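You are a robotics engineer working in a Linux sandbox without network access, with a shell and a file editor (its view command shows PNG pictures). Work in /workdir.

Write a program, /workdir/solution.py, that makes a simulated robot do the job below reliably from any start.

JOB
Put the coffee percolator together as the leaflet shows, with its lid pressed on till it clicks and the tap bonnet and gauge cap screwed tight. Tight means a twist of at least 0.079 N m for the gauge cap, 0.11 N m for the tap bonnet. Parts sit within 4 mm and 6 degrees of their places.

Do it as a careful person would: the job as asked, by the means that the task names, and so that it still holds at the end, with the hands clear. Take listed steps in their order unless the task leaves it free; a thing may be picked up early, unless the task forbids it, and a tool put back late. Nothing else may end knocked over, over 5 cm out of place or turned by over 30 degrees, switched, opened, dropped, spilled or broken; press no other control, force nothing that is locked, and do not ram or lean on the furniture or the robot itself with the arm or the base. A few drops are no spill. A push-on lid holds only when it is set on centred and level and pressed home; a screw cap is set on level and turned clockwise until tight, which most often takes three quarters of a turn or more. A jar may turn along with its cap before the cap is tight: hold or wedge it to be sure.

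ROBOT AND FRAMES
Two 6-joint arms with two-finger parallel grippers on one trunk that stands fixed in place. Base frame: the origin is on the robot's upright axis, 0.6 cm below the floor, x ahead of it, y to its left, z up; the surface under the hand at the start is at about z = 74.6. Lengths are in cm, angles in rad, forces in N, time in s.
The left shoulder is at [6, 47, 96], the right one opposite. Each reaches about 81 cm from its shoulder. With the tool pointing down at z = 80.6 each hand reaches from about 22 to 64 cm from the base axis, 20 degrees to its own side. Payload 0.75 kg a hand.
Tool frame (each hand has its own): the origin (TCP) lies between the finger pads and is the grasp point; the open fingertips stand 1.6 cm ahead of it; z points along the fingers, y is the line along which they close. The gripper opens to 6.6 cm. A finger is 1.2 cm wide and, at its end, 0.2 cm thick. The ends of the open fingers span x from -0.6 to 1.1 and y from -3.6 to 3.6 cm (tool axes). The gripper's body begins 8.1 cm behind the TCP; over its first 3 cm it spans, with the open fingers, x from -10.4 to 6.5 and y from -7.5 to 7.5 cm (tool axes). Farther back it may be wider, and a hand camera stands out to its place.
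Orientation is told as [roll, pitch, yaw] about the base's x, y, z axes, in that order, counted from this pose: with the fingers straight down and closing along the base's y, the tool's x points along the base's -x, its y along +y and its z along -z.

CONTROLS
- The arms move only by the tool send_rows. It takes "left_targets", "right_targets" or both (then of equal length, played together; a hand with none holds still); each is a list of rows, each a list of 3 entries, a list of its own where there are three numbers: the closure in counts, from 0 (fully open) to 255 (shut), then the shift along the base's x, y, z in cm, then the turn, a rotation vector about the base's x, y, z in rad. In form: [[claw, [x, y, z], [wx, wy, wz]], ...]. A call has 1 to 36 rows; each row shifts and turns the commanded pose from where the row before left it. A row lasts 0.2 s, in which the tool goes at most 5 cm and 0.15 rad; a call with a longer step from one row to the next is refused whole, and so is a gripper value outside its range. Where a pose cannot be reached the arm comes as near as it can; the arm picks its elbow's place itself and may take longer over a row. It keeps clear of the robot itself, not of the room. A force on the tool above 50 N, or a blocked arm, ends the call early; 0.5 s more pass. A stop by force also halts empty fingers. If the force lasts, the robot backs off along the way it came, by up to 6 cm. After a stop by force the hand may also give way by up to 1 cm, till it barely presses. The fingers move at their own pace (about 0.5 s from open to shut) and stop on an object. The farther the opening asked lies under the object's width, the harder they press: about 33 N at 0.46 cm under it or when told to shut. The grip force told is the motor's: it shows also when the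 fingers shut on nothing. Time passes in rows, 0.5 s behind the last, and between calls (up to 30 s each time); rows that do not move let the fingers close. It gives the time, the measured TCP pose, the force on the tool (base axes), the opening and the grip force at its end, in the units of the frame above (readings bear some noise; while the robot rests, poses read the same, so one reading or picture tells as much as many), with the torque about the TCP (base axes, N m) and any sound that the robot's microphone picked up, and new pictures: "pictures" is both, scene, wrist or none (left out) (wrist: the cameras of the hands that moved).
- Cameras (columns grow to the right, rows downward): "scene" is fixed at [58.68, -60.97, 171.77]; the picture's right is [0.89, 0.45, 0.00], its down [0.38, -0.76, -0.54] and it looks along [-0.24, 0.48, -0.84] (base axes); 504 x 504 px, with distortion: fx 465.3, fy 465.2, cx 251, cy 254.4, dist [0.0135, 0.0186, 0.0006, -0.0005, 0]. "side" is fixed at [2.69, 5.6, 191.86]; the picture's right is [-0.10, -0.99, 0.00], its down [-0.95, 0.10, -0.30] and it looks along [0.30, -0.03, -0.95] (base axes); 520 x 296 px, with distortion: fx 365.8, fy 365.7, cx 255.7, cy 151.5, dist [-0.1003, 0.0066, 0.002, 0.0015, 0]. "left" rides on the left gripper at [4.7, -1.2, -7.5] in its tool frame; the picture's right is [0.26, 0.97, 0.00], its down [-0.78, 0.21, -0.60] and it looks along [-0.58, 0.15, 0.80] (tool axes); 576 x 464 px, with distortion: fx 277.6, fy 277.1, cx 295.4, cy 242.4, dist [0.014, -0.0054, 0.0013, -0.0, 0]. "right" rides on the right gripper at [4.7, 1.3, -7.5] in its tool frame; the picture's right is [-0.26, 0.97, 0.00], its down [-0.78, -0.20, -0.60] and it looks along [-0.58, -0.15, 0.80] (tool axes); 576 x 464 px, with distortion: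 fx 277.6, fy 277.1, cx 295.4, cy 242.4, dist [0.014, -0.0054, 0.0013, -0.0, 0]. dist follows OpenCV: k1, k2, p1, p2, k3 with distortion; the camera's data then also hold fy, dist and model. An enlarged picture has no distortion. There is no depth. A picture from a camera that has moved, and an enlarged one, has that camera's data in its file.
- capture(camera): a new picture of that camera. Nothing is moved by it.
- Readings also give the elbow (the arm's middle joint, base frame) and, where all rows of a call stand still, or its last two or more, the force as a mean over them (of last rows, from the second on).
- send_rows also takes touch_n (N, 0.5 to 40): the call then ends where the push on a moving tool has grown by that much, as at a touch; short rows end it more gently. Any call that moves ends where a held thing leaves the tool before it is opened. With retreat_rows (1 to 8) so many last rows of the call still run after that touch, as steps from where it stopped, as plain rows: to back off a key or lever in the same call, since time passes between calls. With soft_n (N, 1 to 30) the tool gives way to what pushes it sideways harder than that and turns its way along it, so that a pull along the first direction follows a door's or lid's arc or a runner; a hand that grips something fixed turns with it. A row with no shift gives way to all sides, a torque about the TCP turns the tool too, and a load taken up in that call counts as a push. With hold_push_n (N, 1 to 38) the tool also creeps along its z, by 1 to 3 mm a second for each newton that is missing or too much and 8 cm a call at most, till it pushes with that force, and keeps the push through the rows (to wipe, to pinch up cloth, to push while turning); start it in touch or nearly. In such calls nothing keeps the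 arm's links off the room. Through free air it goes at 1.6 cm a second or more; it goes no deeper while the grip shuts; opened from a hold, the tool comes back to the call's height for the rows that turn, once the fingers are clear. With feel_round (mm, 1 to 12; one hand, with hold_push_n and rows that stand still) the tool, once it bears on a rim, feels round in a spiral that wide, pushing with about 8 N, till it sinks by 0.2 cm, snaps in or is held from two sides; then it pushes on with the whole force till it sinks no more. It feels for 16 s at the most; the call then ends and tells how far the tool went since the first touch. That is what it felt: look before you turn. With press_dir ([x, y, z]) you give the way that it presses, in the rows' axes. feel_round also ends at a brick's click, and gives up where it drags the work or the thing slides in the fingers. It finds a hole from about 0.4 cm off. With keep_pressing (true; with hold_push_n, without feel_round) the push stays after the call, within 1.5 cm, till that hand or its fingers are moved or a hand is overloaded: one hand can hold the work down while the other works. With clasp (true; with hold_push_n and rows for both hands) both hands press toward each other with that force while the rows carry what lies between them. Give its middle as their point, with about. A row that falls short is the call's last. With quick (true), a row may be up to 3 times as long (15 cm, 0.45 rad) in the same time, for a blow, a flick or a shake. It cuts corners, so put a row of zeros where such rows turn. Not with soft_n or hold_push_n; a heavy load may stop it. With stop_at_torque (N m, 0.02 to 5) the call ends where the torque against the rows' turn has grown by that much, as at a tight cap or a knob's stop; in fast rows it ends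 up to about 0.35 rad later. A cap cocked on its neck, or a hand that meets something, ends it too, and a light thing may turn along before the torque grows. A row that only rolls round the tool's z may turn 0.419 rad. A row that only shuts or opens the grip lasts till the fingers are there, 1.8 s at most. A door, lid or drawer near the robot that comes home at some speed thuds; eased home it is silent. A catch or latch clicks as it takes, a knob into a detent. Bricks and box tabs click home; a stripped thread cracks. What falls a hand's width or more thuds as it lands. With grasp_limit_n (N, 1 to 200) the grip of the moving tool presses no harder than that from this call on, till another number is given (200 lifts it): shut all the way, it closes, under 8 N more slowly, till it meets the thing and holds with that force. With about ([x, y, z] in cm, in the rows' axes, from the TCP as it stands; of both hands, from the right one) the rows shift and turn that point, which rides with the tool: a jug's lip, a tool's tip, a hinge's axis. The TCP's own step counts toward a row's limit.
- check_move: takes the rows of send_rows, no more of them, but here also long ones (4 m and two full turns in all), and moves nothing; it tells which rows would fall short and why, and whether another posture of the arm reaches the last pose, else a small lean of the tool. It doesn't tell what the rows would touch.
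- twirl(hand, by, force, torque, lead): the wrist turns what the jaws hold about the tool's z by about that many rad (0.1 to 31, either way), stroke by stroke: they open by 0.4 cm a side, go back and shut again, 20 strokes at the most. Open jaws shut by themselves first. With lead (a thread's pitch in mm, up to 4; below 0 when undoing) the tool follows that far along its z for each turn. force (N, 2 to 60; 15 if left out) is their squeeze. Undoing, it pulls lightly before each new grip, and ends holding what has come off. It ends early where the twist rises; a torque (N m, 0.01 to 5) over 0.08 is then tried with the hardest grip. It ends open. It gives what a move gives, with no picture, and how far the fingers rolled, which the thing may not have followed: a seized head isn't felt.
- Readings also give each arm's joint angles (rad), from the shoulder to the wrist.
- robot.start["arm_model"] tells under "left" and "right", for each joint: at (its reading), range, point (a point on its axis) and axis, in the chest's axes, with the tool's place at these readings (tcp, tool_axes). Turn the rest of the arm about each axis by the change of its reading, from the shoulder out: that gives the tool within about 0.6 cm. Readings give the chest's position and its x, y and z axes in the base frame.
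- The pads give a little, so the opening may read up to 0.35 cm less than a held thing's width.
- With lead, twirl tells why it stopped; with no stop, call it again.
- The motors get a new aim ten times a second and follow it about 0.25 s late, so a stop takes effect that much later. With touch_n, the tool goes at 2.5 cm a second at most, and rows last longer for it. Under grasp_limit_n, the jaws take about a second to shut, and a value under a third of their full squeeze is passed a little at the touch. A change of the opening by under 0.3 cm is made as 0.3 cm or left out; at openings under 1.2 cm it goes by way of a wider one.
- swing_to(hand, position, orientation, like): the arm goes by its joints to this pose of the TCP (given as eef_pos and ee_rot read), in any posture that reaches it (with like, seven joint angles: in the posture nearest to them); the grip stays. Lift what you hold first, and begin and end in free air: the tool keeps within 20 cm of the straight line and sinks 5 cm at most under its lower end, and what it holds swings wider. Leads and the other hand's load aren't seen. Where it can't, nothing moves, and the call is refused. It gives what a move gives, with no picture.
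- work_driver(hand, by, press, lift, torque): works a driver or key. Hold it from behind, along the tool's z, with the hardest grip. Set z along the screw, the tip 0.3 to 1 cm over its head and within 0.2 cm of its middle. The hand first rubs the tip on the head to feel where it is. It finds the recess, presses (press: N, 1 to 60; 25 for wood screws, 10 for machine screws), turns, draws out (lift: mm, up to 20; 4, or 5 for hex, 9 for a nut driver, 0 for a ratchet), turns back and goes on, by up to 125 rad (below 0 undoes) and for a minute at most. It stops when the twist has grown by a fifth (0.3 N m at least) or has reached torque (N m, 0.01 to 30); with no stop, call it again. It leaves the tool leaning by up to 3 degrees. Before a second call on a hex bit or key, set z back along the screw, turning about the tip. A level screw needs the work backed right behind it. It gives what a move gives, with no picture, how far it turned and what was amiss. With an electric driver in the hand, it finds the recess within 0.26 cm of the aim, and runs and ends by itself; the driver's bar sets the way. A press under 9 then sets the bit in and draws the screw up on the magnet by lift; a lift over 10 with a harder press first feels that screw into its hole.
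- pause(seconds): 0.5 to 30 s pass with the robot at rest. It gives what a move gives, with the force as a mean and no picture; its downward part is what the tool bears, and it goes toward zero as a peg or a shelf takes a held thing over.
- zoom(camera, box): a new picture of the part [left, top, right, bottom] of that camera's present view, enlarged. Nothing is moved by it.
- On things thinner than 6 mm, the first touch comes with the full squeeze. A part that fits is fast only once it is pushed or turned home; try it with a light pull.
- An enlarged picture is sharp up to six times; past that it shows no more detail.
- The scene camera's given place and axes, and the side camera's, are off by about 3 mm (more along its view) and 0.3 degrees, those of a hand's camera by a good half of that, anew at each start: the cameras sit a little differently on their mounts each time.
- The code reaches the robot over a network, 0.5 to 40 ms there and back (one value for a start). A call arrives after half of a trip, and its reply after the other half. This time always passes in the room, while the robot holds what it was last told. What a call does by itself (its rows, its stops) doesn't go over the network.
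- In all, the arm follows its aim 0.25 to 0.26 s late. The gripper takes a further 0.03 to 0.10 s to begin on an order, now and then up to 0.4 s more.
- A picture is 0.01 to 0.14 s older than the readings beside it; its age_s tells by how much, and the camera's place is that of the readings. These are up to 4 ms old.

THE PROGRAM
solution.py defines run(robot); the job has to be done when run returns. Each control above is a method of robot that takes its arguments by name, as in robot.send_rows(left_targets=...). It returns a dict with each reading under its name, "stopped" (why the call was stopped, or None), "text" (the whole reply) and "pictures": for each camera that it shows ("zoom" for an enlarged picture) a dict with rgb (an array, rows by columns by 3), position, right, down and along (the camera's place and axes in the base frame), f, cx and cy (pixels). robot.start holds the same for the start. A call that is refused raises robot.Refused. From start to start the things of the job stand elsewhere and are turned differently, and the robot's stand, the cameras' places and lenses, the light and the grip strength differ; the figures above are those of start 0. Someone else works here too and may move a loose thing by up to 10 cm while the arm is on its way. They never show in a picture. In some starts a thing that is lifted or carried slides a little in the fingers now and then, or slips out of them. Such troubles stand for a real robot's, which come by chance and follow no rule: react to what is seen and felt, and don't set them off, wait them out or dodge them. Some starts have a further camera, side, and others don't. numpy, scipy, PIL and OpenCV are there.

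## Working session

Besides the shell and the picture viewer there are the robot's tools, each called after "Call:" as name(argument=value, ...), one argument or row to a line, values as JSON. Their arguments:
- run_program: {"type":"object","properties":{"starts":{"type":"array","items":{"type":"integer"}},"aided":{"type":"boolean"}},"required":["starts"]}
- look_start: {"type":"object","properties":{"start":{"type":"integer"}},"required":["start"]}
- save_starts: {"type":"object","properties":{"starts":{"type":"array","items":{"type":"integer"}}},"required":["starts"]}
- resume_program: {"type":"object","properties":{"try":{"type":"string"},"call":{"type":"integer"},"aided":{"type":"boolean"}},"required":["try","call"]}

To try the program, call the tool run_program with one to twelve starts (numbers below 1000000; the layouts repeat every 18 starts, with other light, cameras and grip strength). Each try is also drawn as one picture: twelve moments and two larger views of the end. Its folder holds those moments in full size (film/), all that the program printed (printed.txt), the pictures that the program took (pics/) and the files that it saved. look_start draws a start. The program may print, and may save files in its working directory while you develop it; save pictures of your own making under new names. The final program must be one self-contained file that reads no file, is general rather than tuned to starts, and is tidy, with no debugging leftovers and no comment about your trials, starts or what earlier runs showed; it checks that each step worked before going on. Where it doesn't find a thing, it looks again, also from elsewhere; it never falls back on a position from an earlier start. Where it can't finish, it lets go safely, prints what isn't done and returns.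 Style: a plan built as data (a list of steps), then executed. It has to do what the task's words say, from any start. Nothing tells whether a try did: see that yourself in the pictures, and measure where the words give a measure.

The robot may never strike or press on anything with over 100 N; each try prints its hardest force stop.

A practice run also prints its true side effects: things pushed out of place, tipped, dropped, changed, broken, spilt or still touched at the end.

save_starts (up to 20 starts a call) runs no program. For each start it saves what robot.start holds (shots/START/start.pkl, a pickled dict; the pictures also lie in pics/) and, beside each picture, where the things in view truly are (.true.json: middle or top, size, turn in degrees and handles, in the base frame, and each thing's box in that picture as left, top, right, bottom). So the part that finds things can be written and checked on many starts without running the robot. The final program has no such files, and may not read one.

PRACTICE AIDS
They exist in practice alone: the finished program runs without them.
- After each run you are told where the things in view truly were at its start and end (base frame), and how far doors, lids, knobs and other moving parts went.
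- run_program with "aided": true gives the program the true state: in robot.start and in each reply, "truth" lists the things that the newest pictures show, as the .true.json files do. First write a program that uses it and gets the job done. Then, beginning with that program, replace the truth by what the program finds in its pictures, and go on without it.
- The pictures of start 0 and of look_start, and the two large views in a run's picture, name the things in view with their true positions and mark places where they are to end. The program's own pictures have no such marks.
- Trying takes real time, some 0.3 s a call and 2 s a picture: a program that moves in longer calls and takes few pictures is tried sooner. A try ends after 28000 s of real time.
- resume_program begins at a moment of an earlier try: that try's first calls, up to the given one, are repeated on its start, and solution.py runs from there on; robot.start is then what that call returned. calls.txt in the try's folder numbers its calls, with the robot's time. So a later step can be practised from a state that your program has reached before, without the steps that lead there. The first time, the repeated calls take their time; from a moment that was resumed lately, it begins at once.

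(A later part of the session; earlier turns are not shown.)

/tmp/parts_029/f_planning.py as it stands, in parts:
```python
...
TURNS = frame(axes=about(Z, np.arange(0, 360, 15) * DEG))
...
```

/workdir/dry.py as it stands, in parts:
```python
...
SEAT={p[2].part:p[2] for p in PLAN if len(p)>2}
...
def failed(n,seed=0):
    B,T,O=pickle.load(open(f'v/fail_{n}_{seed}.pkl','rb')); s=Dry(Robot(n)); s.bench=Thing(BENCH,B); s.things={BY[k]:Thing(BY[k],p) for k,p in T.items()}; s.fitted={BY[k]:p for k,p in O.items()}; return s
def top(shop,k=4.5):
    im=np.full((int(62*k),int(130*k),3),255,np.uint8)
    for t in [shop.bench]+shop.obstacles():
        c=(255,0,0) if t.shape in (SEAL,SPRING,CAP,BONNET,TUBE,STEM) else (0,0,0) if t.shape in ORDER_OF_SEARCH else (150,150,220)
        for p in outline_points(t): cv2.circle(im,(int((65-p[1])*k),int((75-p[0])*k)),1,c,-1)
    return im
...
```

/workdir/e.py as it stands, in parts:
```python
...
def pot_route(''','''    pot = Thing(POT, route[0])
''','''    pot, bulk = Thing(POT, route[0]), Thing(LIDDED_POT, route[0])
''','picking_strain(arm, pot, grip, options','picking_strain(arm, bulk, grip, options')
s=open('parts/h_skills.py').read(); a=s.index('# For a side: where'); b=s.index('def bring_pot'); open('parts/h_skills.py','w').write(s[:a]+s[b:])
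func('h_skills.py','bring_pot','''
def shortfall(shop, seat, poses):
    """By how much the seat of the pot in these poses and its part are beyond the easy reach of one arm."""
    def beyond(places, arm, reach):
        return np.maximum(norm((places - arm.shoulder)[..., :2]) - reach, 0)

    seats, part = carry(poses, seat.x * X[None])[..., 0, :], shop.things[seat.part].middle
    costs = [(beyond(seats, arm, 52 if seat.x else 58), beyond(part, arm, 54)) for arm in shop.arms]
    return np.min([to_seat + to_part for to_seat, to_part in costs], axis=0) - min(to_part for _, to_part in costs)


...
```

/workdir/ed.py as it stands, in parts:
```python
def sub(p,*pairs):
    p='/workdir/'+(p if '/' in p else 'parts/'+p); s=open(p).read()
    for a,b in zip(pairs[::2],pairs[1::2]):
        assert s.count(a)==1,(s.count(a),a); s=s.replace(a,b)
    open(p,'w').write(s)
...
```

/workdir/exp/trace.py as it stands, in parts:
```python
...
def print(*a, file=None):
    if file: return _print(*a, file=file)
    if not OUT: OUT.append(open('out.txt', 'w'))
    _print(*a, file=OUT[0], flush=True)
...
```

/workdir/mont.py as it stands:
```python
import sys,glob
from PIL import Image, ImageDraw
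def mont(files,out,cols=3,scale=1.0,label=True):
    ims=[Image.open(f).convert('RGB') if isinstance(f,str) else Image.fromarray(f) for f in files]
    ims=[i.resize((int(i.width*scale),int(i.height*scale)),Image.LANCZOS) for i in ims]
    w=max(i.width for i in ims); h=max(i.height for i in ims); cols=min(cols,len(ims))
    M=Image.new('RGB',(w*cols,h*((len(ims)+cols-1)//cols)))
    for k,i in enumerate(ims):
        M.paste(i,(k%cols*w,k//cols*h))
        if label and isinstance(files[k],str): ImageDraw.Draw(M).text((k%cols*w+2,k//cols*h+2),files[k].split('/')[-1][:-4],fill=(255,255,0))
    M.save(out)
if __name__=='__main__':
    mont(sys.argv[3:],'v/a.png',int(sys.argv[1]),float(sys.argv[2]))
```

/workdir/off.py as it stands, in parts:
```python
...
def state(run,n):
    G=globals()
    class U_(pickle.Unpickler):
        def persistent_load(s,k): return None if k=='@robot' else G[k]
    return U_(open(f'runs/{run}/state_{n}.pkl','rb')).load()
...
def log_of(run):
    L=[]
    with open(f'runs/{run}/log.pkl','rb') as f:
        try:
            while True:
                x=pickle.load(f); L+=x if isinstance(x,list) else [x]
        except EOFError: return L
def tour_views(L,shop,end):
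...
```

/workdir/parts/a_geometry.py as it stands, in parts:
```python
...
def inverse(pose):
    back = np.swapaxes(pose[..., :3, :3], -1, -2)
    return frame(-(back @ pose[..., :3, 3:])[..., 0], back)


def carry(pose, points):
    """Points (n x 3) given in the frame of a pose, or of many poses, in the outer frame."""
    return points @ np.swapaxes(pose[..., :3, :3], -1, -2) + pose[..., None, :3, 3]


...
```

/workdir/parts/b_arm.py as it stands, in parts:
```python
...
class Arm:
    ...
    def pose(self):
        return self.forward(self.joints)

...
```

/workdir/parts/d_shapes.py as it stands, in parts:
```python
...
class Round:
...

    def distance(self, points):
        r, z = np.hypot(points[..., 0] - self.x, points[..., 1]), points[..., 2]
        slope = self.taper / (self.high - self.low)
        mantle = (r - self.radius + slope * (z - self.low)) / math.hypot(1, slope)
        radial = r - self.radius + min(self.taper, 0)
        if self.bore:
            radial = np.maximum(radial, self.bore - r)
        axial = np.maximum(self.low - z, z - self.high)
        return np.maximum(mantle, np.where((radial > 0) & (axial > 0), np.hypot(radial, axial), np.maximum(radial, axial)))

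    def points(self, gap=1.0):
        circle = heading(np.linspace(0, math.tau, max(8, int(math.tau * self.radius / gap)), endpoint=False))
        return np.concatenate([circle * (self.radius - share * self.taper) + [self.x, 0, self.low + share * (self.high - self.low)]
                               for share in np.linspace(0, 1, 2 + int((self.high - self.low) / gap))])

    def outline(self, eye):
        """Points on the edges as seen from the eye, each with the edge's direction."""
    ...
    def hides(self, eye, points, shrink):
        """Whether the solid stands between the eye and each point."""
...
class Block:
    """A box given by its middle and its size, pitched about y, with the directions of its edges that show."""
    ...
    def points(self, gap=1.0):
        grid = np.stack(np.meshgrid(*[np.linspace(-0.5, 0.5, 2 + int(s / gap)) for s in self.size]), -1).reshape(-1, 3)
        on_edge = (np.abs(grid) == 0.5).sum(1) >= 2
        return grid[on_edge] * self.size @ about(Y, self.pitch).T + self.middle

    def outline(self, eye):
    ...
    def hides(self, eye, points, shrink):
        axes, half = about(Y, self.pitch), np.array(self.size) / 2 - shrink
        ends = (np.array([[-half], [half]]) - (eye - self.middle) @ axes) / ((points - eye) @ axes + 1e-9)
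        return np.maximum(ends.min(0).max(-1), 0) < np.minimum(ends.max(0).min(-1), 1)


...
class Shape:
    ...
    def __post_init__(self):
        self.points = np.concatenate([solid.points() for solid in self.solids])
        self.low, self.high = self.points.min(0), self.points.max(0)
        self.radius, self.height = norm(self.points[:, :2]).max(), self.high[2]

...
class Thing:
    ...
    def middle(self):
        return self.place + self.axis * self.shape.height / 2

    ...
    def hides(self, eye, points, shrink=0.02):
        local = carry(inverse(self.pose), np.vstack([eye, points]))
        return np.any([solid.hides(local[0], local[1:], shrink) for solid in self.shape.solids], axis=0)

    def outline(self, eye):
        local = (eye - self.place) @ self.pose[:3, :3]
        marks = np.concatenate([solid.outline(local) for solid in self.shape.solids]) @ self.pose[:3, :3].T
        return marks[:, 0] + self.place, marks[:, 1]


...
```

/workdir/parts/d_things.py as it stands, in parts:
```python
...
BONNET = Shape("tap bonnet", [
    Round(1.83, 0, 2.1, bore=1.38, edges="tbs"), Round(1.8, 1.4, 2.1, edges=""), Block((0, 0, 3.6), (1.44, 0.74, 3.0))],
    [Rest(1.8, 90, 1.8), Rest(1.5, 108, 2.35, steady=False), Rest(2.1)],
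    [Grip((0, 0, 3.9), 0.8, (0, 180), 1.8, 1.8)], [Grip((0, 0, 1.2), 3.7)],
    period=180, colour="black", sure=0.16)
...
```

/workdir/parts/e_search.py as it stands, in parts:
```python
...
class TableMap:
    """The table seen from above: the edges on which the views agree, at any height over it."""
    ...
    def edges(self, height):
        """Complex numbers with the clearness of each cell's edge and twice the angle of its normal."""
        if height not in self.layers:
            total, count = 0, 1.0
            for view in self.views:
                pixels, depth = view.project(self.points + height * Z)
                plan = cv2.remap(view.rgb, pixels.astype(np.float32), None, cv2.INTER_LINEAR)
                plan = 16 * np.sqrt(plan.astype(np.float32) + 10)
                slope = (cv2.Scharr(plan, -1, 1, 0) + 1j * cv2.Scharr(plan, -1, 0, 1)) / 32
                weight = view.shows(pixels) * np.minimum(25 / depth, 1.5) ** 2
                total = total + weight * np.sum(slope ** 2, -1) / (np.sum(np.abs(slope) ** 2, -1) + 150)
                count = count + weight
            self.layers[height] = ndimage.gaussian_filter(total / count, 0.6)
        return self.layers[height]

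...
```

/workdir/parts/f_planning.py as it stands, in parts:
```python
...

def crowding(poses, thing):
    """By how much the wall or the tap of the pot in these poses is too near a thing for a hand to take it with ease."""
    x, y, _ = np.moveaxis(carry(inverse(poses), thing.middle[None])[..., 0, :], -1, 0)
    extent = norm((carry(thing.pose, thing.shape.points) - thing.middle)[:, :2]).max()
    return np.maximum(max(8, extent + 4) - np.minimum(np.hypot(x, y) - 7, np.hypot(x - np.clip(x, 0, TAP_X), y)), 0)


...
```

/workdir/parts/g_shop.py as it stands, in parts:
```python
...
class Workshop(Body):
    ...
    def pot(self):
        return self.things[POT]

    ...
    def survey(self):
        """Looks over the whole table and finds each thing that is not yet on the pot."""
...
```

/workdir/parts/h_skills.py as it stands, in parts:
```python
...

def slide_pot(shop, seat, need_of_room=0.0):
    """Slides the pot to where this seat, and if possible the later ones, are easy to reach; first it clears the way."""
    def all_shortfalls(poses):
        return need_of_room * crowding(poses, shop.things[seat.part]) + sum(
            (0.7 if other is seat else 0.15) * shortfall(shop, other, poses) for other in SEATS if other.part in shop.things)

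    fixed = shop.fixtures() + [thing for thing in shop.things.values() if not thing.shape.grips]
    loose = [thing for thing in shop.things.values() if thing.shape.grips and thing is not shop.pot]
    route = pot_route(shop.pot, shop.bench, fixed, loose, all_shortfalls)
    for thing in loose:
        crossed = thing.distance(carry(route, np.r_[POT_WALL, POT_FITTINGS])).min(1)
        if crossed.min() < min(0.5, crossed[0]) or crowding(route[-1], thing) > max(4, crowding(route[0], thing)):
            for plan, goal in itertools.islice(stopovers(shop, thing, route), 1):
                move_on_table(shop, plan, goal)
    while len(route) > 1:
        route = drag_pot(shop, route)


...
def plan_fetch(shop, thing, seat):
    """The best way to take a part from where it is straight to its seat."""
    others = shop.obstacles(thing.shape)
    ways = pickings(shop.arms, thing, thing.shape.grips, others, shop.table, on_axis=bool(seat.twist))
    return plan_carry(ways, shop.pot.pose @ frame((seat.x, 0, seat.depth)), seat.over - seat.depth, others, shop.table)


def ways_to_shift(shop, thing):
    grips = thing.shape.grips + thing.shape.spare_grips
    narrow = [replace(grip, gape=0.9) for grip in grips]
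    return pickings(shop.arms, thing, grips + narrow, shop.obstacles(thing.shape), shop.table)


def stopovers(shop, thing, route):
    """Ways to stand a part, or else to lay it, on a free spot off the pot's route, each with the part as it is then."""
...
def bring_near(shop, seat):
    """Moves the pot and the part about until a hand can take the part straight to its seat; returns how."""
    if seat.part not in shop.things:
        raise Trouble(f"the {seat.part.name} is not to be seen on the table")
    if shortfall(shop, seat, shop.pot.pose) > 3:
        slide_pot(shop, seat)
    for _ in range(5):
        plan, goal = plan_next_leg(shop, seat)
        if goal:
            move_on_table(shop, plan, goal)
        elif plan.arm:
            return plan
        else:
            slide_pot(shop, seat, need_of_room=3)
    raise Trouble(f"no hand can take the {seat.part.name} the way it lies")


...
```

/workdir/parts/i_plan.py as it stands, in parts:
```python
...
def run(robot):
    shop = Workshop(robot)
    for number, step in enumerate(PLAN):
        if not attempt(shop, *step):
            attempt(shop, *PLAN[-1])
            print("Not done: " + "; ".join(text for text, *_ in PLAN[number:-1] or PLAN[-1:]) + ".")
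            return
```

```bash
cd /workdir && cat d s o mk.py exp/dev.py exp/trace.py && (time ./d) 2>&1 | tail -30
```

```text
#!/bin/bash
export OMP_NUM_THREADS=1 OPENBLAS_NUM_THREADS=1; (python3 dry.py 0 8 $@ > v/d0.txt 2>&1 & python3 dry.py 9 17 $@ > v/d1.txt 2>&1; wait); cat v/d0.txt v/d1.txt | tr -s ' ' | cut -c1-170
#!/bin/bash
# s [pattern] : newest batch, lines that match
n=$(ls runs | tail -1 | cut -c1-3); n=${N:-$n}
for d in $(ls -dv runs/${n}_*); do echo "--- $d $(grep '^== ' $d/out.txt | tail -2 | cut -c4-22 | tr '\n' ' ')"; awk -v p="${1:-Trouble|Error}" '/#[0-9]+ /{match($0,/#[0-9]+/); c=substr($0,RSTART,RLENGTH)} $0~p{print (($0~/#[0-9]/)?"":c), $0}' $d/out.txt | tr -s ' ' | sed 's/percolator //g; s/\[ /[/g; s/array//; s/Trouble while trying to//' | cut -c1-${W:-150}; done
#!/bin/bash
# o RUN_startS from to [pattern to drop]
awk -v a=$2 -v b=$3 '/#[0-9]+ /{match($0,/#[0-9]+/); c=substr($0,RSTART+1,RLENGTH-1)+0} c>=a&&c<=b' runs/$1/out.txt | grep -v "${4:-fit take_hold\|fit check_load}" | tr -s ' ' | sed 's/percolator //; s/ turn \[ *-\?0\. *-\?0\. *-\?0\. *\]//; s/\[ /[/g; s/ T .*in pot//' | cut -c1-170
#!/usr/bin/env python3
"""mk.py [run call] [exp files] [K=V]"""
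import sys,glob,base64
a=sys.argv[1:]; s=''.join(open(f).read() for f in sorted(glob.glob('parts/*.py')))
if a!=['final']:
    s+=open('exp/dev.py').read()+open('exp/trace.py').read()
    if a and '_start' in a[0]:
        s+='\nSTATE=%r\nBASE=%s\n'%(base64.b64encode(open(f'runs/{a[0]}/state_{a[1]}.pkl','rb').read()),a[1]); a=a[2:]
    for x in a: s+='\n'+(x if '=' in x else open('exp/%s.py'%x).read())+'\n'
open('solution.py','w').write(s); compile(s,'solution.py','exec')


import pickle, time, os
np.set_printoptions(linewidth=200, suppress=True, precision=2)
class Logged:
    def __init__(s, robot):
        s._r = robot; s.start = robot.start; s.Refused = robot.Refused; s.log = []; s.base = 0; s.f = open('log.pkl', 'wb'); s.note('start', {}, robot.start)
    def note(s, name, k, r):
        pickle.dump((name, k, r), s.f); s.f.flush(); s.log.append((name, None, {'truth': r.get('truth')}))
    def __getattr__(s, name):
        def f(**k):
            r = getattr(s._r, name)(**k); s.note(name, k, r)
            t = [l for l in r['text'].split('\n') if not l.startswith(('left_', 'right_', 'chest', 'time', 'stops so')) and 'allow a turn' not in l and 'of its own' not in l and l.strip()]
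            if t and name not in ('capture', 'zoom'): print('   #%d' % s.n, name, ' / '.join(t)[:260])
            return r
        return f
    @property
    def n(s): return s.base + len(s.log) - 1
    def save(s): s.f.close()
def zoom_on(robot, cam, p, half):
    C = robot.start['pictures'][cam]; H, W = C['rgb'].shape[:2]
    d = carry(inverse(camera_pose(C)), np.array([p]))[0]; q = d[:2] / d[2] * C['f'] + [C['cx'], C['cy']]
    k = max(W / 12, half * C['f'] / d[2] * W / H)
    return robot.zoom(camera=cam, box=[int(q[0] - k), int(q[1] - k * H / W), int(q[0] + k), int(q[1] + k * H / W)])
def true_things(T):
    out = {}
    for sh in (POT, STEM, SPRING, BASKET, SPREADER, LID, SEAL, BONNET, TUBE, CAP, HOLDER):
        t = T.get(sh.name)
        if not t: continue
        c = np.array(t['centre']); R = about(Z, (t['yaw'] - 90) * DEG)
        if t['tilt'] > 45: R = about(Z, t['yaw'] * DEG) @ about(Y, t['tilt'] * DEG)
        p = c - R[:, 2] * sh.height / 2
        if sh is POT: p = p - R[:, 0] * 5.13
        out[sh] = Thing(sh, frame(p, R))
    return out
TOUR0=[(26,56,104,-50,20),(36,52,106,-10,0),(40,50,108,-90,0),(30,46,116,-40,25),(22,40,98,10,15),(34,38,106,0,-15),(42,34,108,-80,10),(38,30,106,85,-10),(36,26,106,40,0),(22,24,104,0,0),(36,14,100,-50,48),(43,13,106,-35,26),(30,8,104,0,10),(24,10,104,-85,5)]
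def tour_pose0(arm,v):
    s=1 if arm.side=='left' else -1
    return frame([v[0],s*v[1],v[2]],about(Z,s*v[3]*DEG)@about(Y,-v[4]*DEG)@FINGERS_DOWN)
def drawn(v, things, others=(), crop=None, size=400):
    im = v.rgb.copy(); S = [Sighting(t, v, [o for o in list(others) + list(things) if o is not t], t.place, np.eye(6)) for t in things]
    P = np.concatenate([s.pixels for s in S]) if S else np.zeros((0, 2))
    if crop and len(P): c = (P.max(0) + P.min(0)) / 2; h = max((P.max(0) - P.min(0)).max() / 2 * crop, 25)
    else: c = v.size / 2; h = v.size.max() / 2
    k = size / (2 * h); A = np.array([[k, 0, size / 2 - k * c[0]], [0, k, size / 2 - k * c[1]]])
    im[(cv2.morphologyEx(v.free, cv2.MORPH_GRADIENT, np.ones((2, 2))) > 0)] = (0, 120, 255)
    im = cv2.warpAffine(im, A, (size, size), flags=cv2.INTER_CUBIC)
    for s, col in zip(S, [(255, 0, 0), (255, 255, 0), (255, 0, 255)] * 9):
        for p in s.pixels @ A[:, :2].T + A[:, 2]: cv2.circle(im, tuple((p * 16).round().astype(int)), 17, col, -1, cv2.LINE_AA, 4)
    return im

import io, base64, traceback, sys
G = globals()
class P_(pickle.Pickler):
    def persistent_id(s, o):
        if isinstance(o, Logged): return '@robot'
        if isinstance(o, (type, Shape)):
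            for k, v in list(G.items()):
                if v is o and (isinstance(o, Shape) or o.__module__ == Shape.__module__): return k
class U_(pickle.Unpickler):
    def persistent_load(s, k): return s.robot if k == '@robot' else G[k]
def dump(x):
    with open('state_%d.pkl' % RB.n, 'wb') as f: P_(f).dump(x)
FITS = []; SHOP = None
def tr(name):
    for n, k, r in RB.log[::-1]:
        for t in r.get('truth') or []:
            if t['name'] == name: return t
def relt(shape):
    T = {n: tr(n) for n in (POT.name, shape.name)}
    if not all(T.values()): return None
    W = true_things(T); return (inverse(W[POT].pose) @ W[shape].pose)[:3, 3], T[shape.name]['tilt']
_fit = fit
def fit(thing, views, leeway, others=()):
    r = _fit(thing, views, leeway, others); who = sys._getframe(1).f_code.co_name
    if (len(views) < 7 or who == 'locate') and (leeway.shifts[0] != 0.04 or r.share < .35):
        print('    #%d fit %s %s share %.2f n %d d %s turn %s' % (RB.n, who, thing.shape.name, r.share, r.expected, r.thing.place - thing.place, rotvec(r.thing.pose[:3, :3] @ thing.pose[:3, :3].T) / DEG))
        cv2.imwrite('fit_%03d_%s.jpg' % (RB.n, thing.shape.name.split()[-1]), np.hstack([drawn(v, [r.thing], others, crop=1.3) for v in views])[..., ::-1])
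    return r
_settle = Body.settle
def settle_(s, arm, goal, point, tol):
    n = RB.n; m = _settle(s, arm, goal, point, tol); print('    #%d settle tol %.3f in %d: %s' % (RB.n, tol, RB.n - n, m)); return m
Body.settle = settle_
_glide = Body.glide
def glide_(s, arm, goal, *a, **k):
    r = _glide(s, arm, goal, *a, **k); who = sys._getframe(1).f_code.co_name
    if who != 'settle':
        p = arm.load.pose if arm.load else frame()
        print('    #%d glide %s miss %s turn %s F %s' % (RB.n, who, (arm.pose @ p - goal @ p)[:3, 3], rotvec(arm.pose[:3, :3] @ goal[:3, :3].T) / DEG, arm.force), ('in pot %s' % (inverse(s.pot.pose) @ arm.pose @ p)[:3, 3]) if arm.load else '')
    return r
Body.glide = glide_
def wrap_(name, after):
    f = G[name]
    def g(*a, **k):
        r = f(*a, **k); after(r, *a); return r
    G[name] = g
wrap_('take_hold', lambda r, shop, plan: print('  #%d hold %s %s pitch %.0f opening %.2f q %s' % (RB.n, plan.arm.side, plan.thing.shape.name, np.arccos(-plan.grasp[2, 2]) / DEG, plan.arm.opening, plan.arm.joints)))
wrap_('check_load', lambda r, shop, arm: print('  #%d load at %s axis %s' % (RB.n, carry(arm.load.pose, np.array([arm.load.grip.place]))[0], arm.load.pose[:3, 2])))
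wrap_('find_on_seat', lambda r, shop, arm, seat, near: print('  #%d SEAT %s' % (RB.n, seat.part.name), r and (r.place - part_at(shop, seat, seat.home).place), r and '%.1f' % (angle_between(r.axis, Z) / DEG), 'true', relt(seat.part)))
wrap_('line_up', lambda r, shop, arm, seat: (dump((shop, STEP, (arm, r))), print('  #%d state lined up' % RB.n)))
wrap_('sink', lambda r, shop, arm, pose, aim, *_: print('  #%d SUNK %s to %.2f aim %.2f off %s' % (RB.n, arm.load.shape.name, r, aim, (held(arm).place - pose[:3, 3])[:2])))
wrap_('calibrate', lambda r, arms, views: print('  met', r, [a.offsets / DEG for a in arms]))
_find = TableMap.find
def find_(s, shape, others):
    r = _find(s, shape, others); t = tr(shape.name); w = t and list(true_things({t['name']: t}).values())[0]
    print('  FIND %s %.2f at %s tilt %.0f' % (shape.name, r.share, r.thing.middle, angle_between(r.thing.axis, Z) / DEG), t and 'off %s' % (r.thing.middle - w.middle)); return r
TableMap.find = find_
_urge = Body.urge
def urge_(s, arm, *a, **k):
    try: return _urge(s, arm, *a, **k)
    finally: print('    #%d urge %s F %s T %s' % (RB.n, sys._getframe(1).f_code.co_name, arm.force, arm.torque), 'in pot %s' % (inverse(s.pot.pose) @ arm.pose @ (arm.load.pose if arm.load else frame(1.6 * Z)))[:3, 3], 'lag', (arm.forward(arm.joints + arm.slack) - arm.pose)[:3, 3])
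Body.urge = urge_
def begin(robot):
    global RB, SHOP, STEP
    RB = Logged(robot); extra = None
    if G.get('STATE'):
        u = U_(io.BytesIO(base64.b64decode(STATE))); u.robot = RB; SHOP, STEP, extra = u.load(); RB.base = BASE
    else: SHOP, STEP = Workshop(RB), 0
    return SHOP, STEP, extra
_survey = Workshop.survey
def survey_(s):
    _survey(s); dump((s, STEP, None)); print('  #%d state surveyed' % RB.n)
Workshop.survey = survey_
_free = free_hands
def free_hands(shop):
    dump((shop, STEP, 'trouble')); print('  #%d state trouble' % RB.n); _free(shop)
def steps(shop, first, last=99):
    global STEP
    for STEP in range(first, min(last + 1, len(PLAN))):
        print('== #%d step %d %s  cpu %.0f mem %d %s' % (RB.n, STEP, PLAN[STEP][0], time.process_time(), __import__('resource').getrusage(0).ru_maxrss / 1024, time.strftime('%H:%M'))); dump((shop, STEP, None))
        if not attempt(shop, *PLAN[STEP]):
            attempt(shop, *PLAN[-1]); _print('FAILED at step', STEP); break
    print('== #%d end' % RB.n); dump((shop, STEP + 1, None))
def show_arms(shop):
    for a in shop.arms: print(a.side, a.offsets / DEG)
_print = print; OUT = []
def print(*a, file=None):
    if file: return _print(*a, file=file)
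    if not OUT: OUT.append(open('out.txt', 'w'))
    _print(*a, file=OUT[0], flush=True)
def run(robot):
    try: main(*begin(robot))
    except Exception: print(traceback.format_exc()[-500:]); _print('#%d' % RB.n, traceback.format_exc().split('\n')[-2])
    finally: RB.save()
def main(shop, step, extra):
    if extra == 'trouble': free_hands(shop); shop.survey()
    steps(shop, step, G.get('LAST', 99))
0 0 ok cpu 28 pot [40. 0.] -116 tap in 6 drops 0 picks 10 bonnR12
1 0 ok cpu 34 pot [40. 1.] -118 tap in 5 drops 0 picks 11
2 0 ok cpu 36 pot [29. -6.] -24 tap in 25 drops 0 picks 10 bonnR15
3 0 ok cpu 27 pot [39. -0.] -112 tap in 6 drops 0 picks 10 bonnR12
4 0 ok cpu 32 pot [53. -5.] -118 tap in 10 drops 0 picks 10
5 0 ok cpu 29 pot [43. -2.] -135 tap in 4 drops 0 picks 10
6 0 ok cpu 29 pot [45. -5.] -84 tap in 12 drops 0 picks 10 bonnR9
7 0 ok cpu 37 pot [37. 3.] -92 tap in 16 drops 0 picks 11 bonnR8
8 0 ok cpu 26 pot [42. 1.] -111 tap in 6 drops 0 picks 11
9 0 ok cpu 30 pot [42. 2.] -146 tap in 4 drops 0 picks 10
10 0 ok cpu 44 pot [49. -9.] -147 tap in 6 drops 0 picks 11
11 0 ok cpu 30 pot [46. -5.] 170 tap in 0 drops 0 picks 10 bonnR7
12 0 ok cpu 36 pot [43. 2.] -127 tap in -3 drops 0 picks 11
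13 0 ok cpu 27 pot [42. -2.] -78 tap in 13 drops 0 picks 10 bonnR7
14 0 ok cpu 33 pot [41. 1.] -134 tap in 5 drops 0 picks 11
 HIT surroundings right engage/line_up/sight_seat/look_round/go/go -0.44
15 0 ok cpu 27 pot [42. 1.] -132 tap in -2 drops 0 picks 10 bonnR8
16 0 FAIL cpu 74 pot [41. -0.] -124 tap in 6 drops 0 picks 6
 screw the tap bonnet tight: no hand can take the tap bonnet the way it lies
17 0 ok cpu 42 pot [41. 0.] -173 tap in -3 drops 0 picks 11

real	5m44.691s
user	10m18.037s
sys	0m2.905s
```

```bash
cd /workdir && cat dry.py
```

```text
"""dry.py first last [seed] [p_drop] : the program on ideal kinematics"""
from off import *
import json,traceback,builtins
def layout(n):
    T={}
    for f in glob.glob(f'shots/{n}/pics/*.true.json'):
        d=json.load(open(f))
        for t in (d['things'] if isinstance(d,dict) else d): T.setdefault(t['name']+('' if t['name']!='leaflet' else 'LR'[t['centre'][1]<0]),t)
    return T

import off
G=off.__dict__
class Refused(Exception): pass
class World: pass
Wd=World()
class Robot:
    Refused=Refused
    def __init__(s,n): s.start=pickle.load(open(f'shots/{n}/start.pkl','rb'))
def true_of(shape):
    if shape is LIDDED_POT: shape=POT
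    if shape in Wd.on: return Thing(shape,true_of(POT).pose@Wd.on[shape])
    if Wd.held and Wd.held[1] is shape: return Thing(shape,Wd.held[0].pose@Wd.held[2])
    return Wd.things[shape]
def scatter(shop,shape,at,sd,keep=False):
    for k in range(999):
        rests=[r for r in shape.rests if r.steady and not (shape is STEM and not r.tilt)]
        spot=np.r_[at[:2]+Wd.rng.normal(size=2)*(sd+k*.02),shop.table]
        t=resting(shape,rests[Wd.rng.integers(len(rests))],spot,Wd.rng.uniform(0,7)); t.pose=t.pose@frame(axes=about(Z,Wd.rng.uniform(0,7)))
        if keep: t=Thing(shape,shifted(Wd.things[shape].pose,(spot-at)*[1,1,0]))
        oth=shop.fixtures()+[o for s,o in Wd.things.items() if s is not shape]
        loc=carry(inverse(shop.bench.pose),spot[None])[0]
        if loc[0]>2 and abs(loc[1])<58 and (loc[0]<27 or abs(loc[1])<16) and distance_to(oth,outline_points(t)).min()>.05 and min(norm((o.place-spot)[:2])-min(o.shape.radius,8) for o in oth[2:])>0 and min(t.distance(outline_points(o)).min() for o in oth[2:])>0.05: break
    Wd.things[shape]=t
class Dry(Workshop):
    def send(s,changes,rest,**o):
        Wd.calls+=1; Wd.time+=.5+.2*(rest+len(next(iter(changes.values())))); who=[f.name for f in traceback.extract_stack()]
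        for arm,ch in changes.items():
            qs=arm.motors+np.array(ch)
            if s.bench is not None:
                hs=Wd.held[1] if Wd.held and Wd.held[0] is arm else None
                if hs and OPEN*(1-arm.claw/255)>arm.opening+.3:
                    t=true_of(hs); Wd.held=None; seat=SEAT.get(hs)
                    if seat and norm((t.place-carry(true_of(POT).pose,seat.x*X[None])[0])[:2])<.6 and t.place[2]>s.table+4: Wd.on[hs]=frame((seat.x,0,seat.home))
                    else: t.pose[2,3]+=s.table-outline_points(t)[:,2].min(); Wd.things[hs]=t
                    hs=None
                if not hs:
                    arm.opening=OPEN*(1-arm.claw/255)
                    if arm.claw==255:
                        pad=carry(arm.pose,PAD[None])[0]
                        d,sh,g=min(((norm(carry(true_of(sh).pose,np.array([p]))[0]-pad),sh,g) for sh in ORDER_OF_SEARCH for g in sh.grips+sh.spare_grips for p in [g.place,sh.height*Z-g.place][:1+sh.reversible]),key=lambda x:x[0])
                        if d<1: Wd.held=(arm,sh,inverse(arm.pose)@true_of(sh).pose); Wd.things.pop(sh,0); Wd.on.pop(sh,0); arm.opening=g.width-.15; hs=sh
                if hs not in (None,POT) and 'go' in who and len(qs)>4 and Wd.rng.random()<Wd.p and Wd.drops<3:
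                    k=Wd.rng.integers(len(qs)); qs=qs[:k+1]; drop=True
                else: drop=False
                qq=np.concatenate([np.linspace(a,b,4)[1:] for a,b in zip(np.r_[arm.motors[None],qs],qs)])
                for t in s.fixtures()+[true_of(sh) for sh in ORDER_OF_SEARCH if sh is not hs]:
                    c=clearance(arm,qq,s.riding_points(arm) if 'go' in who else hand_points(arm,arm.opening),[t]).min()
                    if c<(.3 if 'tour' in who else -.16): Wd.hits.setdefault((t.shape.name,arm.side,'/'.join(w for w in who[4:-1] if w not in ('play','swing','glide','put_on','travel','urge'))),round(c,2))
                arm.motors=arm.command=qs[-1]; arm.slack=np.zeros(6); arm.twist=1; arm.squeeze=30*bool(hs)
                if drop:
                    at=true_of(hs).middle; Wd.held=None; scatter(s,hs,at,4); arm.opening=0; Wd.drops+=1; raise Trouble('DROP %s'%true_of(hs).middle[:2].round())
        if 'press_home' in who: s.has_clicked=True
        stopped=None
        if 'stop_at_torque' in o: Wd.rolls+=1; stopped=Wd.rolls%7==0
        return dict(stopped=stopped,text='')
    def go(s,arm,pose):
        try: super().go(arm,pose)
        except Trouble as e:
            if 'DROP' not in str(e) and not Wd.nw:
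                Wd.nw=1; pts=s.riding_points(arm)
                for q in (arm.joints,arm.solve(pose)): builtins.print('     NOWAY',[f.name for f in traceback.extract_stack()][-4:-1],arm.forward(q)[:3,3],q,min((round(float(clearance(arm,q,pts,[t])),2),t.shape.name) for t in s.obstacles()),arm.load and arm.load.shape.name)
                pickle.dump((arm.side,arm.joints,arm.solve(pose),pts,[(t.shape.name,t.pose) for t in s.obstacles()],s.table),open('v/noway_%d.pkl'%Wd.n,'wb'))
            raise
    def look(s,arm,points=None,margin=0):
        Wd.calls+=1; Wd.pics+=1; c=arm.pose@arm.mount
        return View(arm,dict(rgb=np.zeros((464,576,3),np.uint8),position=c[:3,3],right=c[:3,0],down=c[:3,1],along=c[:3,2],**arm.lens))
    def survey(s):
        s.bench=Wd.bench
        class V(dict):
            def __missing__(s,k): return s
        sw=s.swing; s.swing=lambda *a,**k:(sw(*a,**k),V())[1]; G['View'],v=(lambda *a:0),View
        try: s.tour()
        finally: G['View']=v; del s.swing
        s.things={sh:Thing(sh,t.pose.copy()) for sh,t in Wd.things.items() if sh not in s.fitted}
def dry_fit(thing,views,leeway,others=()):
    t=true_of(thing.shape); n=sum(x.weights.sum() for x in sightings(thing,views,others,thing.place,np.zeros((1,6))))
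    if norm(t.middle-thing.middle)>1.2: return Fit(thing)
    return Fit(Thing(thing.shape,shifted(thing.pose,(t.middle-thing.middle)*[1,1,leeway.shifts[2]>.05])),2*thing.shape.sure*n/max(n,25*len(views)),n)
G['fit']=dry_fit; G['has_its_colour']=lambda *a:True; G['best_spin']=lambda t,*a:t; G['DEAD_BAND']=np.zeros(6)
_pu=pick_up
def pu(shop,plan): Wd.costs.append('%s%s%.0f'%(plan.thing.shape.name.split()[-1][:4],plan.arm.side[0].upper(),plan.cost)); _pu(shop,plan)
G['pick_up']=pu
SEAT={p[2].part:p[2] for p in PLAN if len(p)>2}
def dry(n,seed=0,p=0,sd=0):
    T=layout(n); W=true_things(T); z=W[POT].place[2]
    if HOLDER not in W: W[HOLDER]=Thing(HOLDER,frame([*W[TUBE].place[:2],z]))
    k=[k for k in T if 'leaf' in k]
    if k: sg=1 if k[0][-1]=='L' else -1; B=frame([*T[k[0]]['centre'][:2],z],about(Z,(T[k[0]]['yaw']+90*sg)*DEG))@frame((-37,-37*sg,0))
    else: B=frame(W[POT].place-31*X)
    Wd.__dict__.update(things=W,on={},held=None,bench=Thing(BENCH,B),calls=0,costs=[],nw=0,n=n,pics=0,time=0,hits={},rolls=0,p=p,drops=0,rng=np.random.default_rng(seed*100+n))
    W[BONNET].pose=W[BONNET].pose@frame(axes=about(Z,Wd.rng.uniform(0,7)))
    shop=Dry(Robot(n)); t0=time.time(); out=[]
    if sd:
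        shop.bench=Wd.bench
        for sh in SEAT:
            if sh is not TUBE and Wd.rng.random()<.3: scatter(shop,sh,W[sh].middle,sd,True)
        shop.bench=None
    G['print']=lambda m:out.append(m); G['Workshop']=lambda r:shop
    PLAN[0]=(PLAN[0][0],Dry.survey)
    run(None)
    print(n,seed,'FAIL' if out[-1].startswith('Not') else 'ok','cpu %.0f'%(time.time()-t0),'pot',true_of(POT).place[:2].round(),round(bearing(true_of(POT).pose[:3,0])/DEG),'tap in %.0f'%carry(inverse(B)@true_of(POT).pose,TAP_X*X[None])[0,0],'drops',Wd.drops,'picks',len(Wd.costs),*[c for c in Wd.costs if c[-2].isdigit() or c[-1] in '789'],flush=True)
    for m in dict.fromkeys(out):
        if m.startswith('Trouble') and ('DROP' not in m or out[-1].startswith('Not')): print('    ',m[24:])
    for k,v in Wd.hits.items(): print('     HIT',*k,v)
    if out[-1].startswith('Not'):
        pickle.dump((Wd.bench.pose,{s.name:t.pose for s,t in Wd.things.items()},{s.name:p for s,p in Wd.on.items()}),open(f'v/fail_{n}_{seed}.pkl','wb'))
    return shop
BY={s.name:s for s in ORDER_OF_SEARCH}
def failed(n,seed=0):
    B,T,O=pickle.load(open(f'v/fail_{n}_{seed}.pkl','rb')); s=Dry(Robot(n)); s.bench=Thing(BENCH,B); s.things={BY[k]:Thing(BY[k],p) for k,p in T.items()}; s.fitted={BY[k]:p for k,p in O.items()}; return s
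def top(shop,k=4.5):
    im=np.full((int(62*k),int(130*k),3),255,np.uint8)
    for t in [shop.bench]+shop.obstacles():
        c=(255,0,0) if t.shape in (SEAL,SPRING,CAP,BONNET,TUBE,STEM) else (0,0,0) if t.shape in ORDER_OF_SEARCH else (150,150,220)
        for p in outline_points(t): cv2.circle(im,(int((65-p[1])*k),int((75-p[0])*k)),1,c,-1)
    return im
if __name__=='__main__':
    a=[eval(x) for x in sys.argv[1:]]
    for n in range(a[0],a[1]+1): dry(n,*a[2:])
```

```bash
cd /workdir && cat > t11.py <<'E'
from dry import *
s=failed(16); seat=SEAT[BONNET]; t=s.things[BONNET]
print(t.middle,t.axis,s.pot.place,{k.name:v.middle.round() for k,v in s.things.items()})
print(len(ways_to_shift(s,t)))
for k,(plan,goal) in enumerate(stopovers(s,t,s.pot.pose[None])):
    print(plan.arm.side,round(plan.cost,1),goal.middle,goal.axis,[round(plan_fetch(s,Thing(BONNET,p),seat).cost,1) for p in goal.pose@TURNS[:13:3]])
    if k>8: break
cv2.imwrite('v/a.png',top(s))
E
python3 t11.py
```

```text
[27.  -6.5 75.4] [0.21 0.98 0.  ] [40.52 -0.26 73.6 ] {'tap bonnet': array([27., -6., 75.]), 'gauge tube': array([ 48., -40.,  79.]), 'gauge cap': array([ 38., -39.,  75.]), 'tube holder': array([ 48., -40.,  75.]), 'percolator pot': array([41., -0., 84.])}
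0
```

```bash
cd /workdir && cat > t11.py <<'E'
from ed import *
sub('parts/f_planning.py','''def crowding(poses, thing):
    """By how much the wall or the tap of the pot in these poses is too near a thing for a hand to take it with ease."""''','''def crowding(poses, thing, room=8.0):
    """By how much the wall or the tap of the pot in these poses leaves less room round a thing than a hand needs."""''',
'np.maximum(max(8, extent + 4) - np.minimum','np.maximum(room + max(extent - 4, 0) - np.minimum')
sub('parts/h_skills.py','def slide_pot(shop, seat, need_of_room=0.0):','def slide_pot(shop, seat, room=0.0):',
'return need_of_room * crowding(poses, shop.things[seat.part]) + sum(','return 3 * crowding(poses, shop.things[seat.part], room) + sum(',
'''    for _ in range(5):
        plan, goal = plan_next_leg''','''    for room in range(10, 15):
        plan, goal = plan_next_leg''','slide_pot(shop, seat, need_of_room=3)','slide_pot(shop, seat, room)',
'''    """Slides the pot to where this seat, and if possible the later ones, are easy to reach; first it clears the way."""
''','''    """Slides the pot to where this seat, and if possible the later ones, are easy to reach, with room round the part.

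    First it clears the way.
    """
''')
E
cat ed.py; python3 t11.py; python3 dry.py 16 16
```

```text
def sub(p,*pairs):
    p='/workdir/'+(p if '/' in p else 'parts/'+p); s=open(p).read()
    for a,b in zip(pairs[::2],pairs[1::2]):
        assert s.count(a)==1,(s.count(a),a); s=s.replace(a,b)
    open(p,'w').write(s)
def func(p,name,new):
    """replace a top-level def/class or a method"""
    import re
    p='/workdir/'+(p if '/' in p else 'parts/'+p); s=open(p).read()
    m=re.search(r'^( *)(def|class) %s\b'%name,s,re.M); assert m,name
    e=re.compile(r'\n+(?= {0,%d}[^ \n])'%len(m.group(1))).search(s,m.end()); end=e.start() if e else len(s.rstrip('\n'))
    new=new.strip('\n')
    open(p,'w').write(s[:m.start()]+new+s[end:] if new else s[:m.start()]+(s[e.end():] if e else ''))
16 0 ok cpu 37 pot [44. -0.] -124 tap in 9 drops 0 picks 11
     HIT percolator lid left fetch/bring_near/slide_pot/drag_pot -0.2
```

```bash
cd /workdir && cat off.py; ls runs | tail -6; du -sh runs; df -h /workdir | tail -1
```

```text
import glob,sys
import os
os.system("rm -f v/a.png")
from mont import mont
for f in sorted(glob.glob('/workdir/parts/*.py'))+['/workdir/exp/dev.py']: exec(compile(open(f).read(),f,'exec'))
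def load(run):
    L=log_of(run); S=L[0][2]; arms=[Arm(s,S) for s in SIDES]; V=[]; T={}
    for n,(name,k,r) in enumerate(L):
        if 'left_eef_pos' in r:
            for a in arms: a.read(r)
        for a in arms:
            key='zoom' if name=='zoom' and k['camera']==a.side else a.side
            if key in r['pictures']: V.append(View(a,r['pictures'][key])); V[-1].n=n
        for t in r.get('truth',[]): T.setdefault(t['name']+('' if t['name']!='leaflet' else 'LR'[t['centre'][1]<0]),t)
    return arms,V,T
def calibrated(run,upto=1e9):
    f=f'v/c_{run}_{upto}.pkl'; arms,V,T=load(run)
    if os.path.exists(f):
        for a,d in zip(arms,pickle.load(open(f,'rb'))): a.__dict__.update(d)
    else:
        print('met',calibrate(arms,[v for v in V if 0<v.n<upto and abs(v.centre[0]-V[0].centre[0])<.01])); pickle.dump([a.__dict__ for a in arms],open(f,'wb'))
    for v in V: v.place()
    return arms,V,T
def show_cal(arms):
    for a in arms: print(a.side,a.offsets/DEG,'mount',a.mount[:3,3],rotvec(a.mount[:3,:3]@a.told_mount[:3,:3].T)/DEG,'foot',carry(a.foot,a.shoulder[None])[0]-a.shoulder,rotvec(a.foot[:3,:3])/DEG)
def dims(make,d,pose,views,leeway,sd=.3,reaches=(.2,.15,.12,.1,.08,.06,.05,.04,.03,.02,.02,.015,.015),others=(),fixed=()):
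    keys=[k for k in d if k not in fixed]; d=dict(d); th=lambda dd,p:Thing(Shape('x',make(**dd)),p)
    g=globals(); mc=g['mark_count']; g['mark_count']=lambda l:40
    for reach in reaches:
        t=th(d,pose); pivot,moves=leeway.moves(t); J=[];r=[];c=[]
        for s in sightings(t,views,others,pivot,moves):
            w=max(reach*s.scale,.8); o,cl=s.nearest_edges(w); fl=[(s.view.project(th({**d,k:d[k]+1e-6},pose).outline(s.view.eye)[0][s.seen])[0]-s.pixels)*1e6*sd for k in keys]
            J.append(np.sum(np.concatenate([s.flow,fl])*s.normals,-1)/w); r.append(o/w); c.append(cl*s.weights)
        J=np.concatenate(J,1);r=np.concatenate(r);c=np.concatenate(c); x=np.zeros(len(J))
        for _ in range(4):
            w=c/(1+(r-x@J)**2)**2; H=J*w@J.T+np.eye(len(J)); x=np.linalg.solve(H,J@(w*r))
        pose=moved(t,pivot,x[:len(moves)]@moves).pose
        for k,v in zip(keys,x[len(moves):]): d[k]+=v*sd
    e=np.sqrt(np.diag(np.linalg.inv(H)))[len(moves):]*sd
    print('share %.2f'%(w.sum()/len(w)),pose[:3,3],' '.join(f'{k}={d[k]:.3f}'+'?'*int(s>.04) for k,s in zip(keys,e))); g['mark_count']=mc
    return th(d,pose)
import io
def state(run,n):
    G=globals()
    class U_(pickle.Unpickler):
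        def persistent_load(s,k): return None if k=='@robot' else G[k]
    return U_(open(f'runs/{run}/state_{n}.pkl','rb')).load()
def views_of(run,shop,base=0):
    L=log_of(run); V={}
    for a in shop.arms: a.load=None
    for n,(name,k,r) in enumerate(L):
        if 'left_eef_pos' in r:
            for a in shop.arms: a.read(r)
        for a in shop.arms:
            key='zoom' if name=='zoom' and k['camera']==a.side else a.side
            if key in r['pictures']: V[n+base]=View(a,r['pictures'][key])
    return V
def log_of(run):
    L=[]
    with open(f'runs/{run}/log.pkl','rb') as f:
        try:
            while True:
                x=pickle.load(f); L+=x if isinstance(x,list) else [x]
        except EOFError: return L
def tour_views(L,shop,end):
    views=[]; T={}
    for a in shop.arms: a.load=None
    for n in range(end-15,end+1):
        name,k,r=L[n]
        for t in r.get('truth') or []: T[t['name']]=t
        for a in shop.arms:
            if 'left_eef_pos' in r: a.read(r)
            if a.side in r['pictures'] and name=='send_rows': views.append(View(a,r['pictures'][a.side]))
    return views,T
027_start0
028_start0
029_start0
029_start1
029_start2
029_start3
2.7G	runs
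/dev/vda        252G  4.3G   77G   6% /
```

```bash
cd /workdir && cat > t11.py <<'E'
from ed import *
sub('parts/d_shapes.py','''        local = carry(inverse(self.pose), np.vstack([eye, points]))
        return np.any([solid.hides(local[0], local[1:], shrink) for solid in self.shape.solids], axis=0)
''','''        eye, points = self.local(eye), self.local(points)
        hidden = self.shape.bounds.hides(eye, points, -0.2)
        if hidden.any():
            hidden[hidden] = np.any([solid.hides(eye, points[hidden], shrink) for solid in self.shape.solids], axis=0)
        return hidden
''','''    def distance(self, points):
        local = (points - self.place) @ self.pose[:3, :3]
''','''    def local(self, points):
        return (points - self.place) @ self.pose[:3, :3]

    def distance(self, points):
        local = self.local(points)
''','''        local = (eye - self.place) @ self.pose[:3, :3]
        marks = np.concatenate([solid.outline(local) for''','''        marks = np.concatenate([solid.outline(self.local(eye)) for''',
'''        self.radius, self.height =''','''        self.bounds = Block(tuple((self.low + self.high) / 2), tuple(self.high - self.low))
        self.radius, self.height =''')
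sub('parts/e_search.py','ndimage.gaussian_filter(total / count, 0.6)','ndimage.gaussian_filter(total / count, 0.6).astype(np.complex64)')
E
python3 t11.py; grep -n "state surveyed" runs/029_start1/out.txt | head -3; grep FIND runs/029_start1/out.txt | head -11 | cut -c1-60
cat > t11.py <<'E'
from off import *
import cProfile,pstats,resource
shop,_,_=state('029_start1',16) if os.path.exists('runs/029_start1/state_16.pkl') else 1/0
L=log_of('029_start1')[:20]; views,T=tour_views(L,shop,16)
shop.tour=lambda:views; shop.bench=None
_f=TableMap.find
def f(s,shape,o):
    r=_f(s,shape,o); print(shape.name,round(r.share,2),end='; '); return r
TableMap.find=f
cProfile.run('shop.survey()','v/p'); pstats.Stats('v/p').sort_stats('cumtime').print_stats(22)
E
OMP_NUM_THREADS=1 OPENBLAS_NUM_THREADS=1 python3 t11.py | cut -c1-260 | sed 's#/workdir/parts/##'
```

```text
37:  #52 state surveyed
135:  #180 state surveyed
306:  #410 state surveyed
  FIND percolator pot 0.35 at [58.74 -1.5  83.73] tilt 0 off
  FIND percolator lid 0.50 at [ 40.25 -24.73  75.92] tilt 0 
  FIND coffee basket 0.36 at [42.62 21.53 76.01] tilt 0 off 
  FIND water spreader 0.53 at [40.83 45.3  74.44] tilt 0 off
  FIND tube holder 0.51 at [ 49.66 -40.83  75.19] tilt 0 off
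  FIND gauge tube 0.20 at [ 59.01 -60.55  73.74] tilt 89 off
  FIND pump stem 0.45 at [31.92 33.47 80.42] tilt 0 off [ 1.
  FIND tap seal 0.78 at [ 34.27 -40.92  74.68] tilt 0 off [ 
  FIND tap bonnet 0.55 at [ 40.36 -41.63  75.48] tilt 89 off
  FIND gauge cap 0.65 at [ 44.17 -49.99  74.73] tilt 0 off [
  FIND stem spring 0.31 at [51.25 32.29 75.05] tilt 0 off [ 
percolator pot 0.35; percolator lid 0.5; coffee basket 0.36; water spreader 0.52; tube holder 0.51; pump stem 0.45; tap seal 0.78; tap bonnet 0.55; gauge cap 0.65; stem spring 0.32; Mon Jan  4 12:25:01 2027    v/p

         22565433 function calls (22315314 primitive calls) in 61.894 seconds

   Ordered by: cumulative time
   List reduced from 364 to 22 due to restriction <22>

   ncalls  tottime  percall  cumtime  percall filename:lineno(function)
        1    0.000    0.000   61.895   61.895 {built-in method builtins.exec}
        1    0.000    0.000   61.895   61.895 <string>:1(<module>)
        1    0.001    0.001   61.894   61.894 g_shop.py:108(survey)
254478/4429    0.035    0.000   53.919    0.012 {built-in method builtins.max}
       11    0.000    0.000   49.345    4.486 g_shop.py:123(locate)
       20    0.000    0.000   49.062    2.453 g_shop.py:132(<genexpr>)
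       10    0.000    0.000   49.062    4.906 /workdir/t11.py:7(f)
       10    0.116    0.012   49.061    4.906 e_search.py:117(find)
     1335    0.010    0.000   31.670    0.024 e_fitting.py:74(sightings)
    12743    0.025    0.000   31.659    0.002 e_fitting.py:75(<genexpr>)
    11408    1.294    0.000   31.633    0.003 e_fitting.py:29(__init__)
       77    0.002    0.000   28.102    0.365 e_fitting.py:124(fit)
      308    0.004    0.000   20.704    0.067 e_fitting.py:130(<genexpr>)
      231    0.211    0.001   20.700    0.090 e_fitting.py:104(refine)
    90945    1.294    0.000   19.390    0.000 d_shapes.py:192(hides)
  1666951   12.768    0.000   12.768    0.000 {method 'reduce' of 'numpy.ufunc' objects}
       61    0.000    0.000   12.754    0.209 e_search.py:136(best_spin)
      334    0.001    0.000   12.749    0.038 e_search.py:141(support)
   203431    4.088    0.000   12.600    0.000 d_shapes.py:105(hides)
       77    0.020    0.000   12.497    0.162 e_search.py:108(likely_things)
      234    0.031    0.000   12.425    0.053 e_search.py:93(match)
    11642    0.892    0.000    9.919    0.001 d_shapes.py:199(outline)
```

```bash
cd /workdir && cp -r parts /tmp/parts_030 && ./mk.py
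```

```text
(no output)
```

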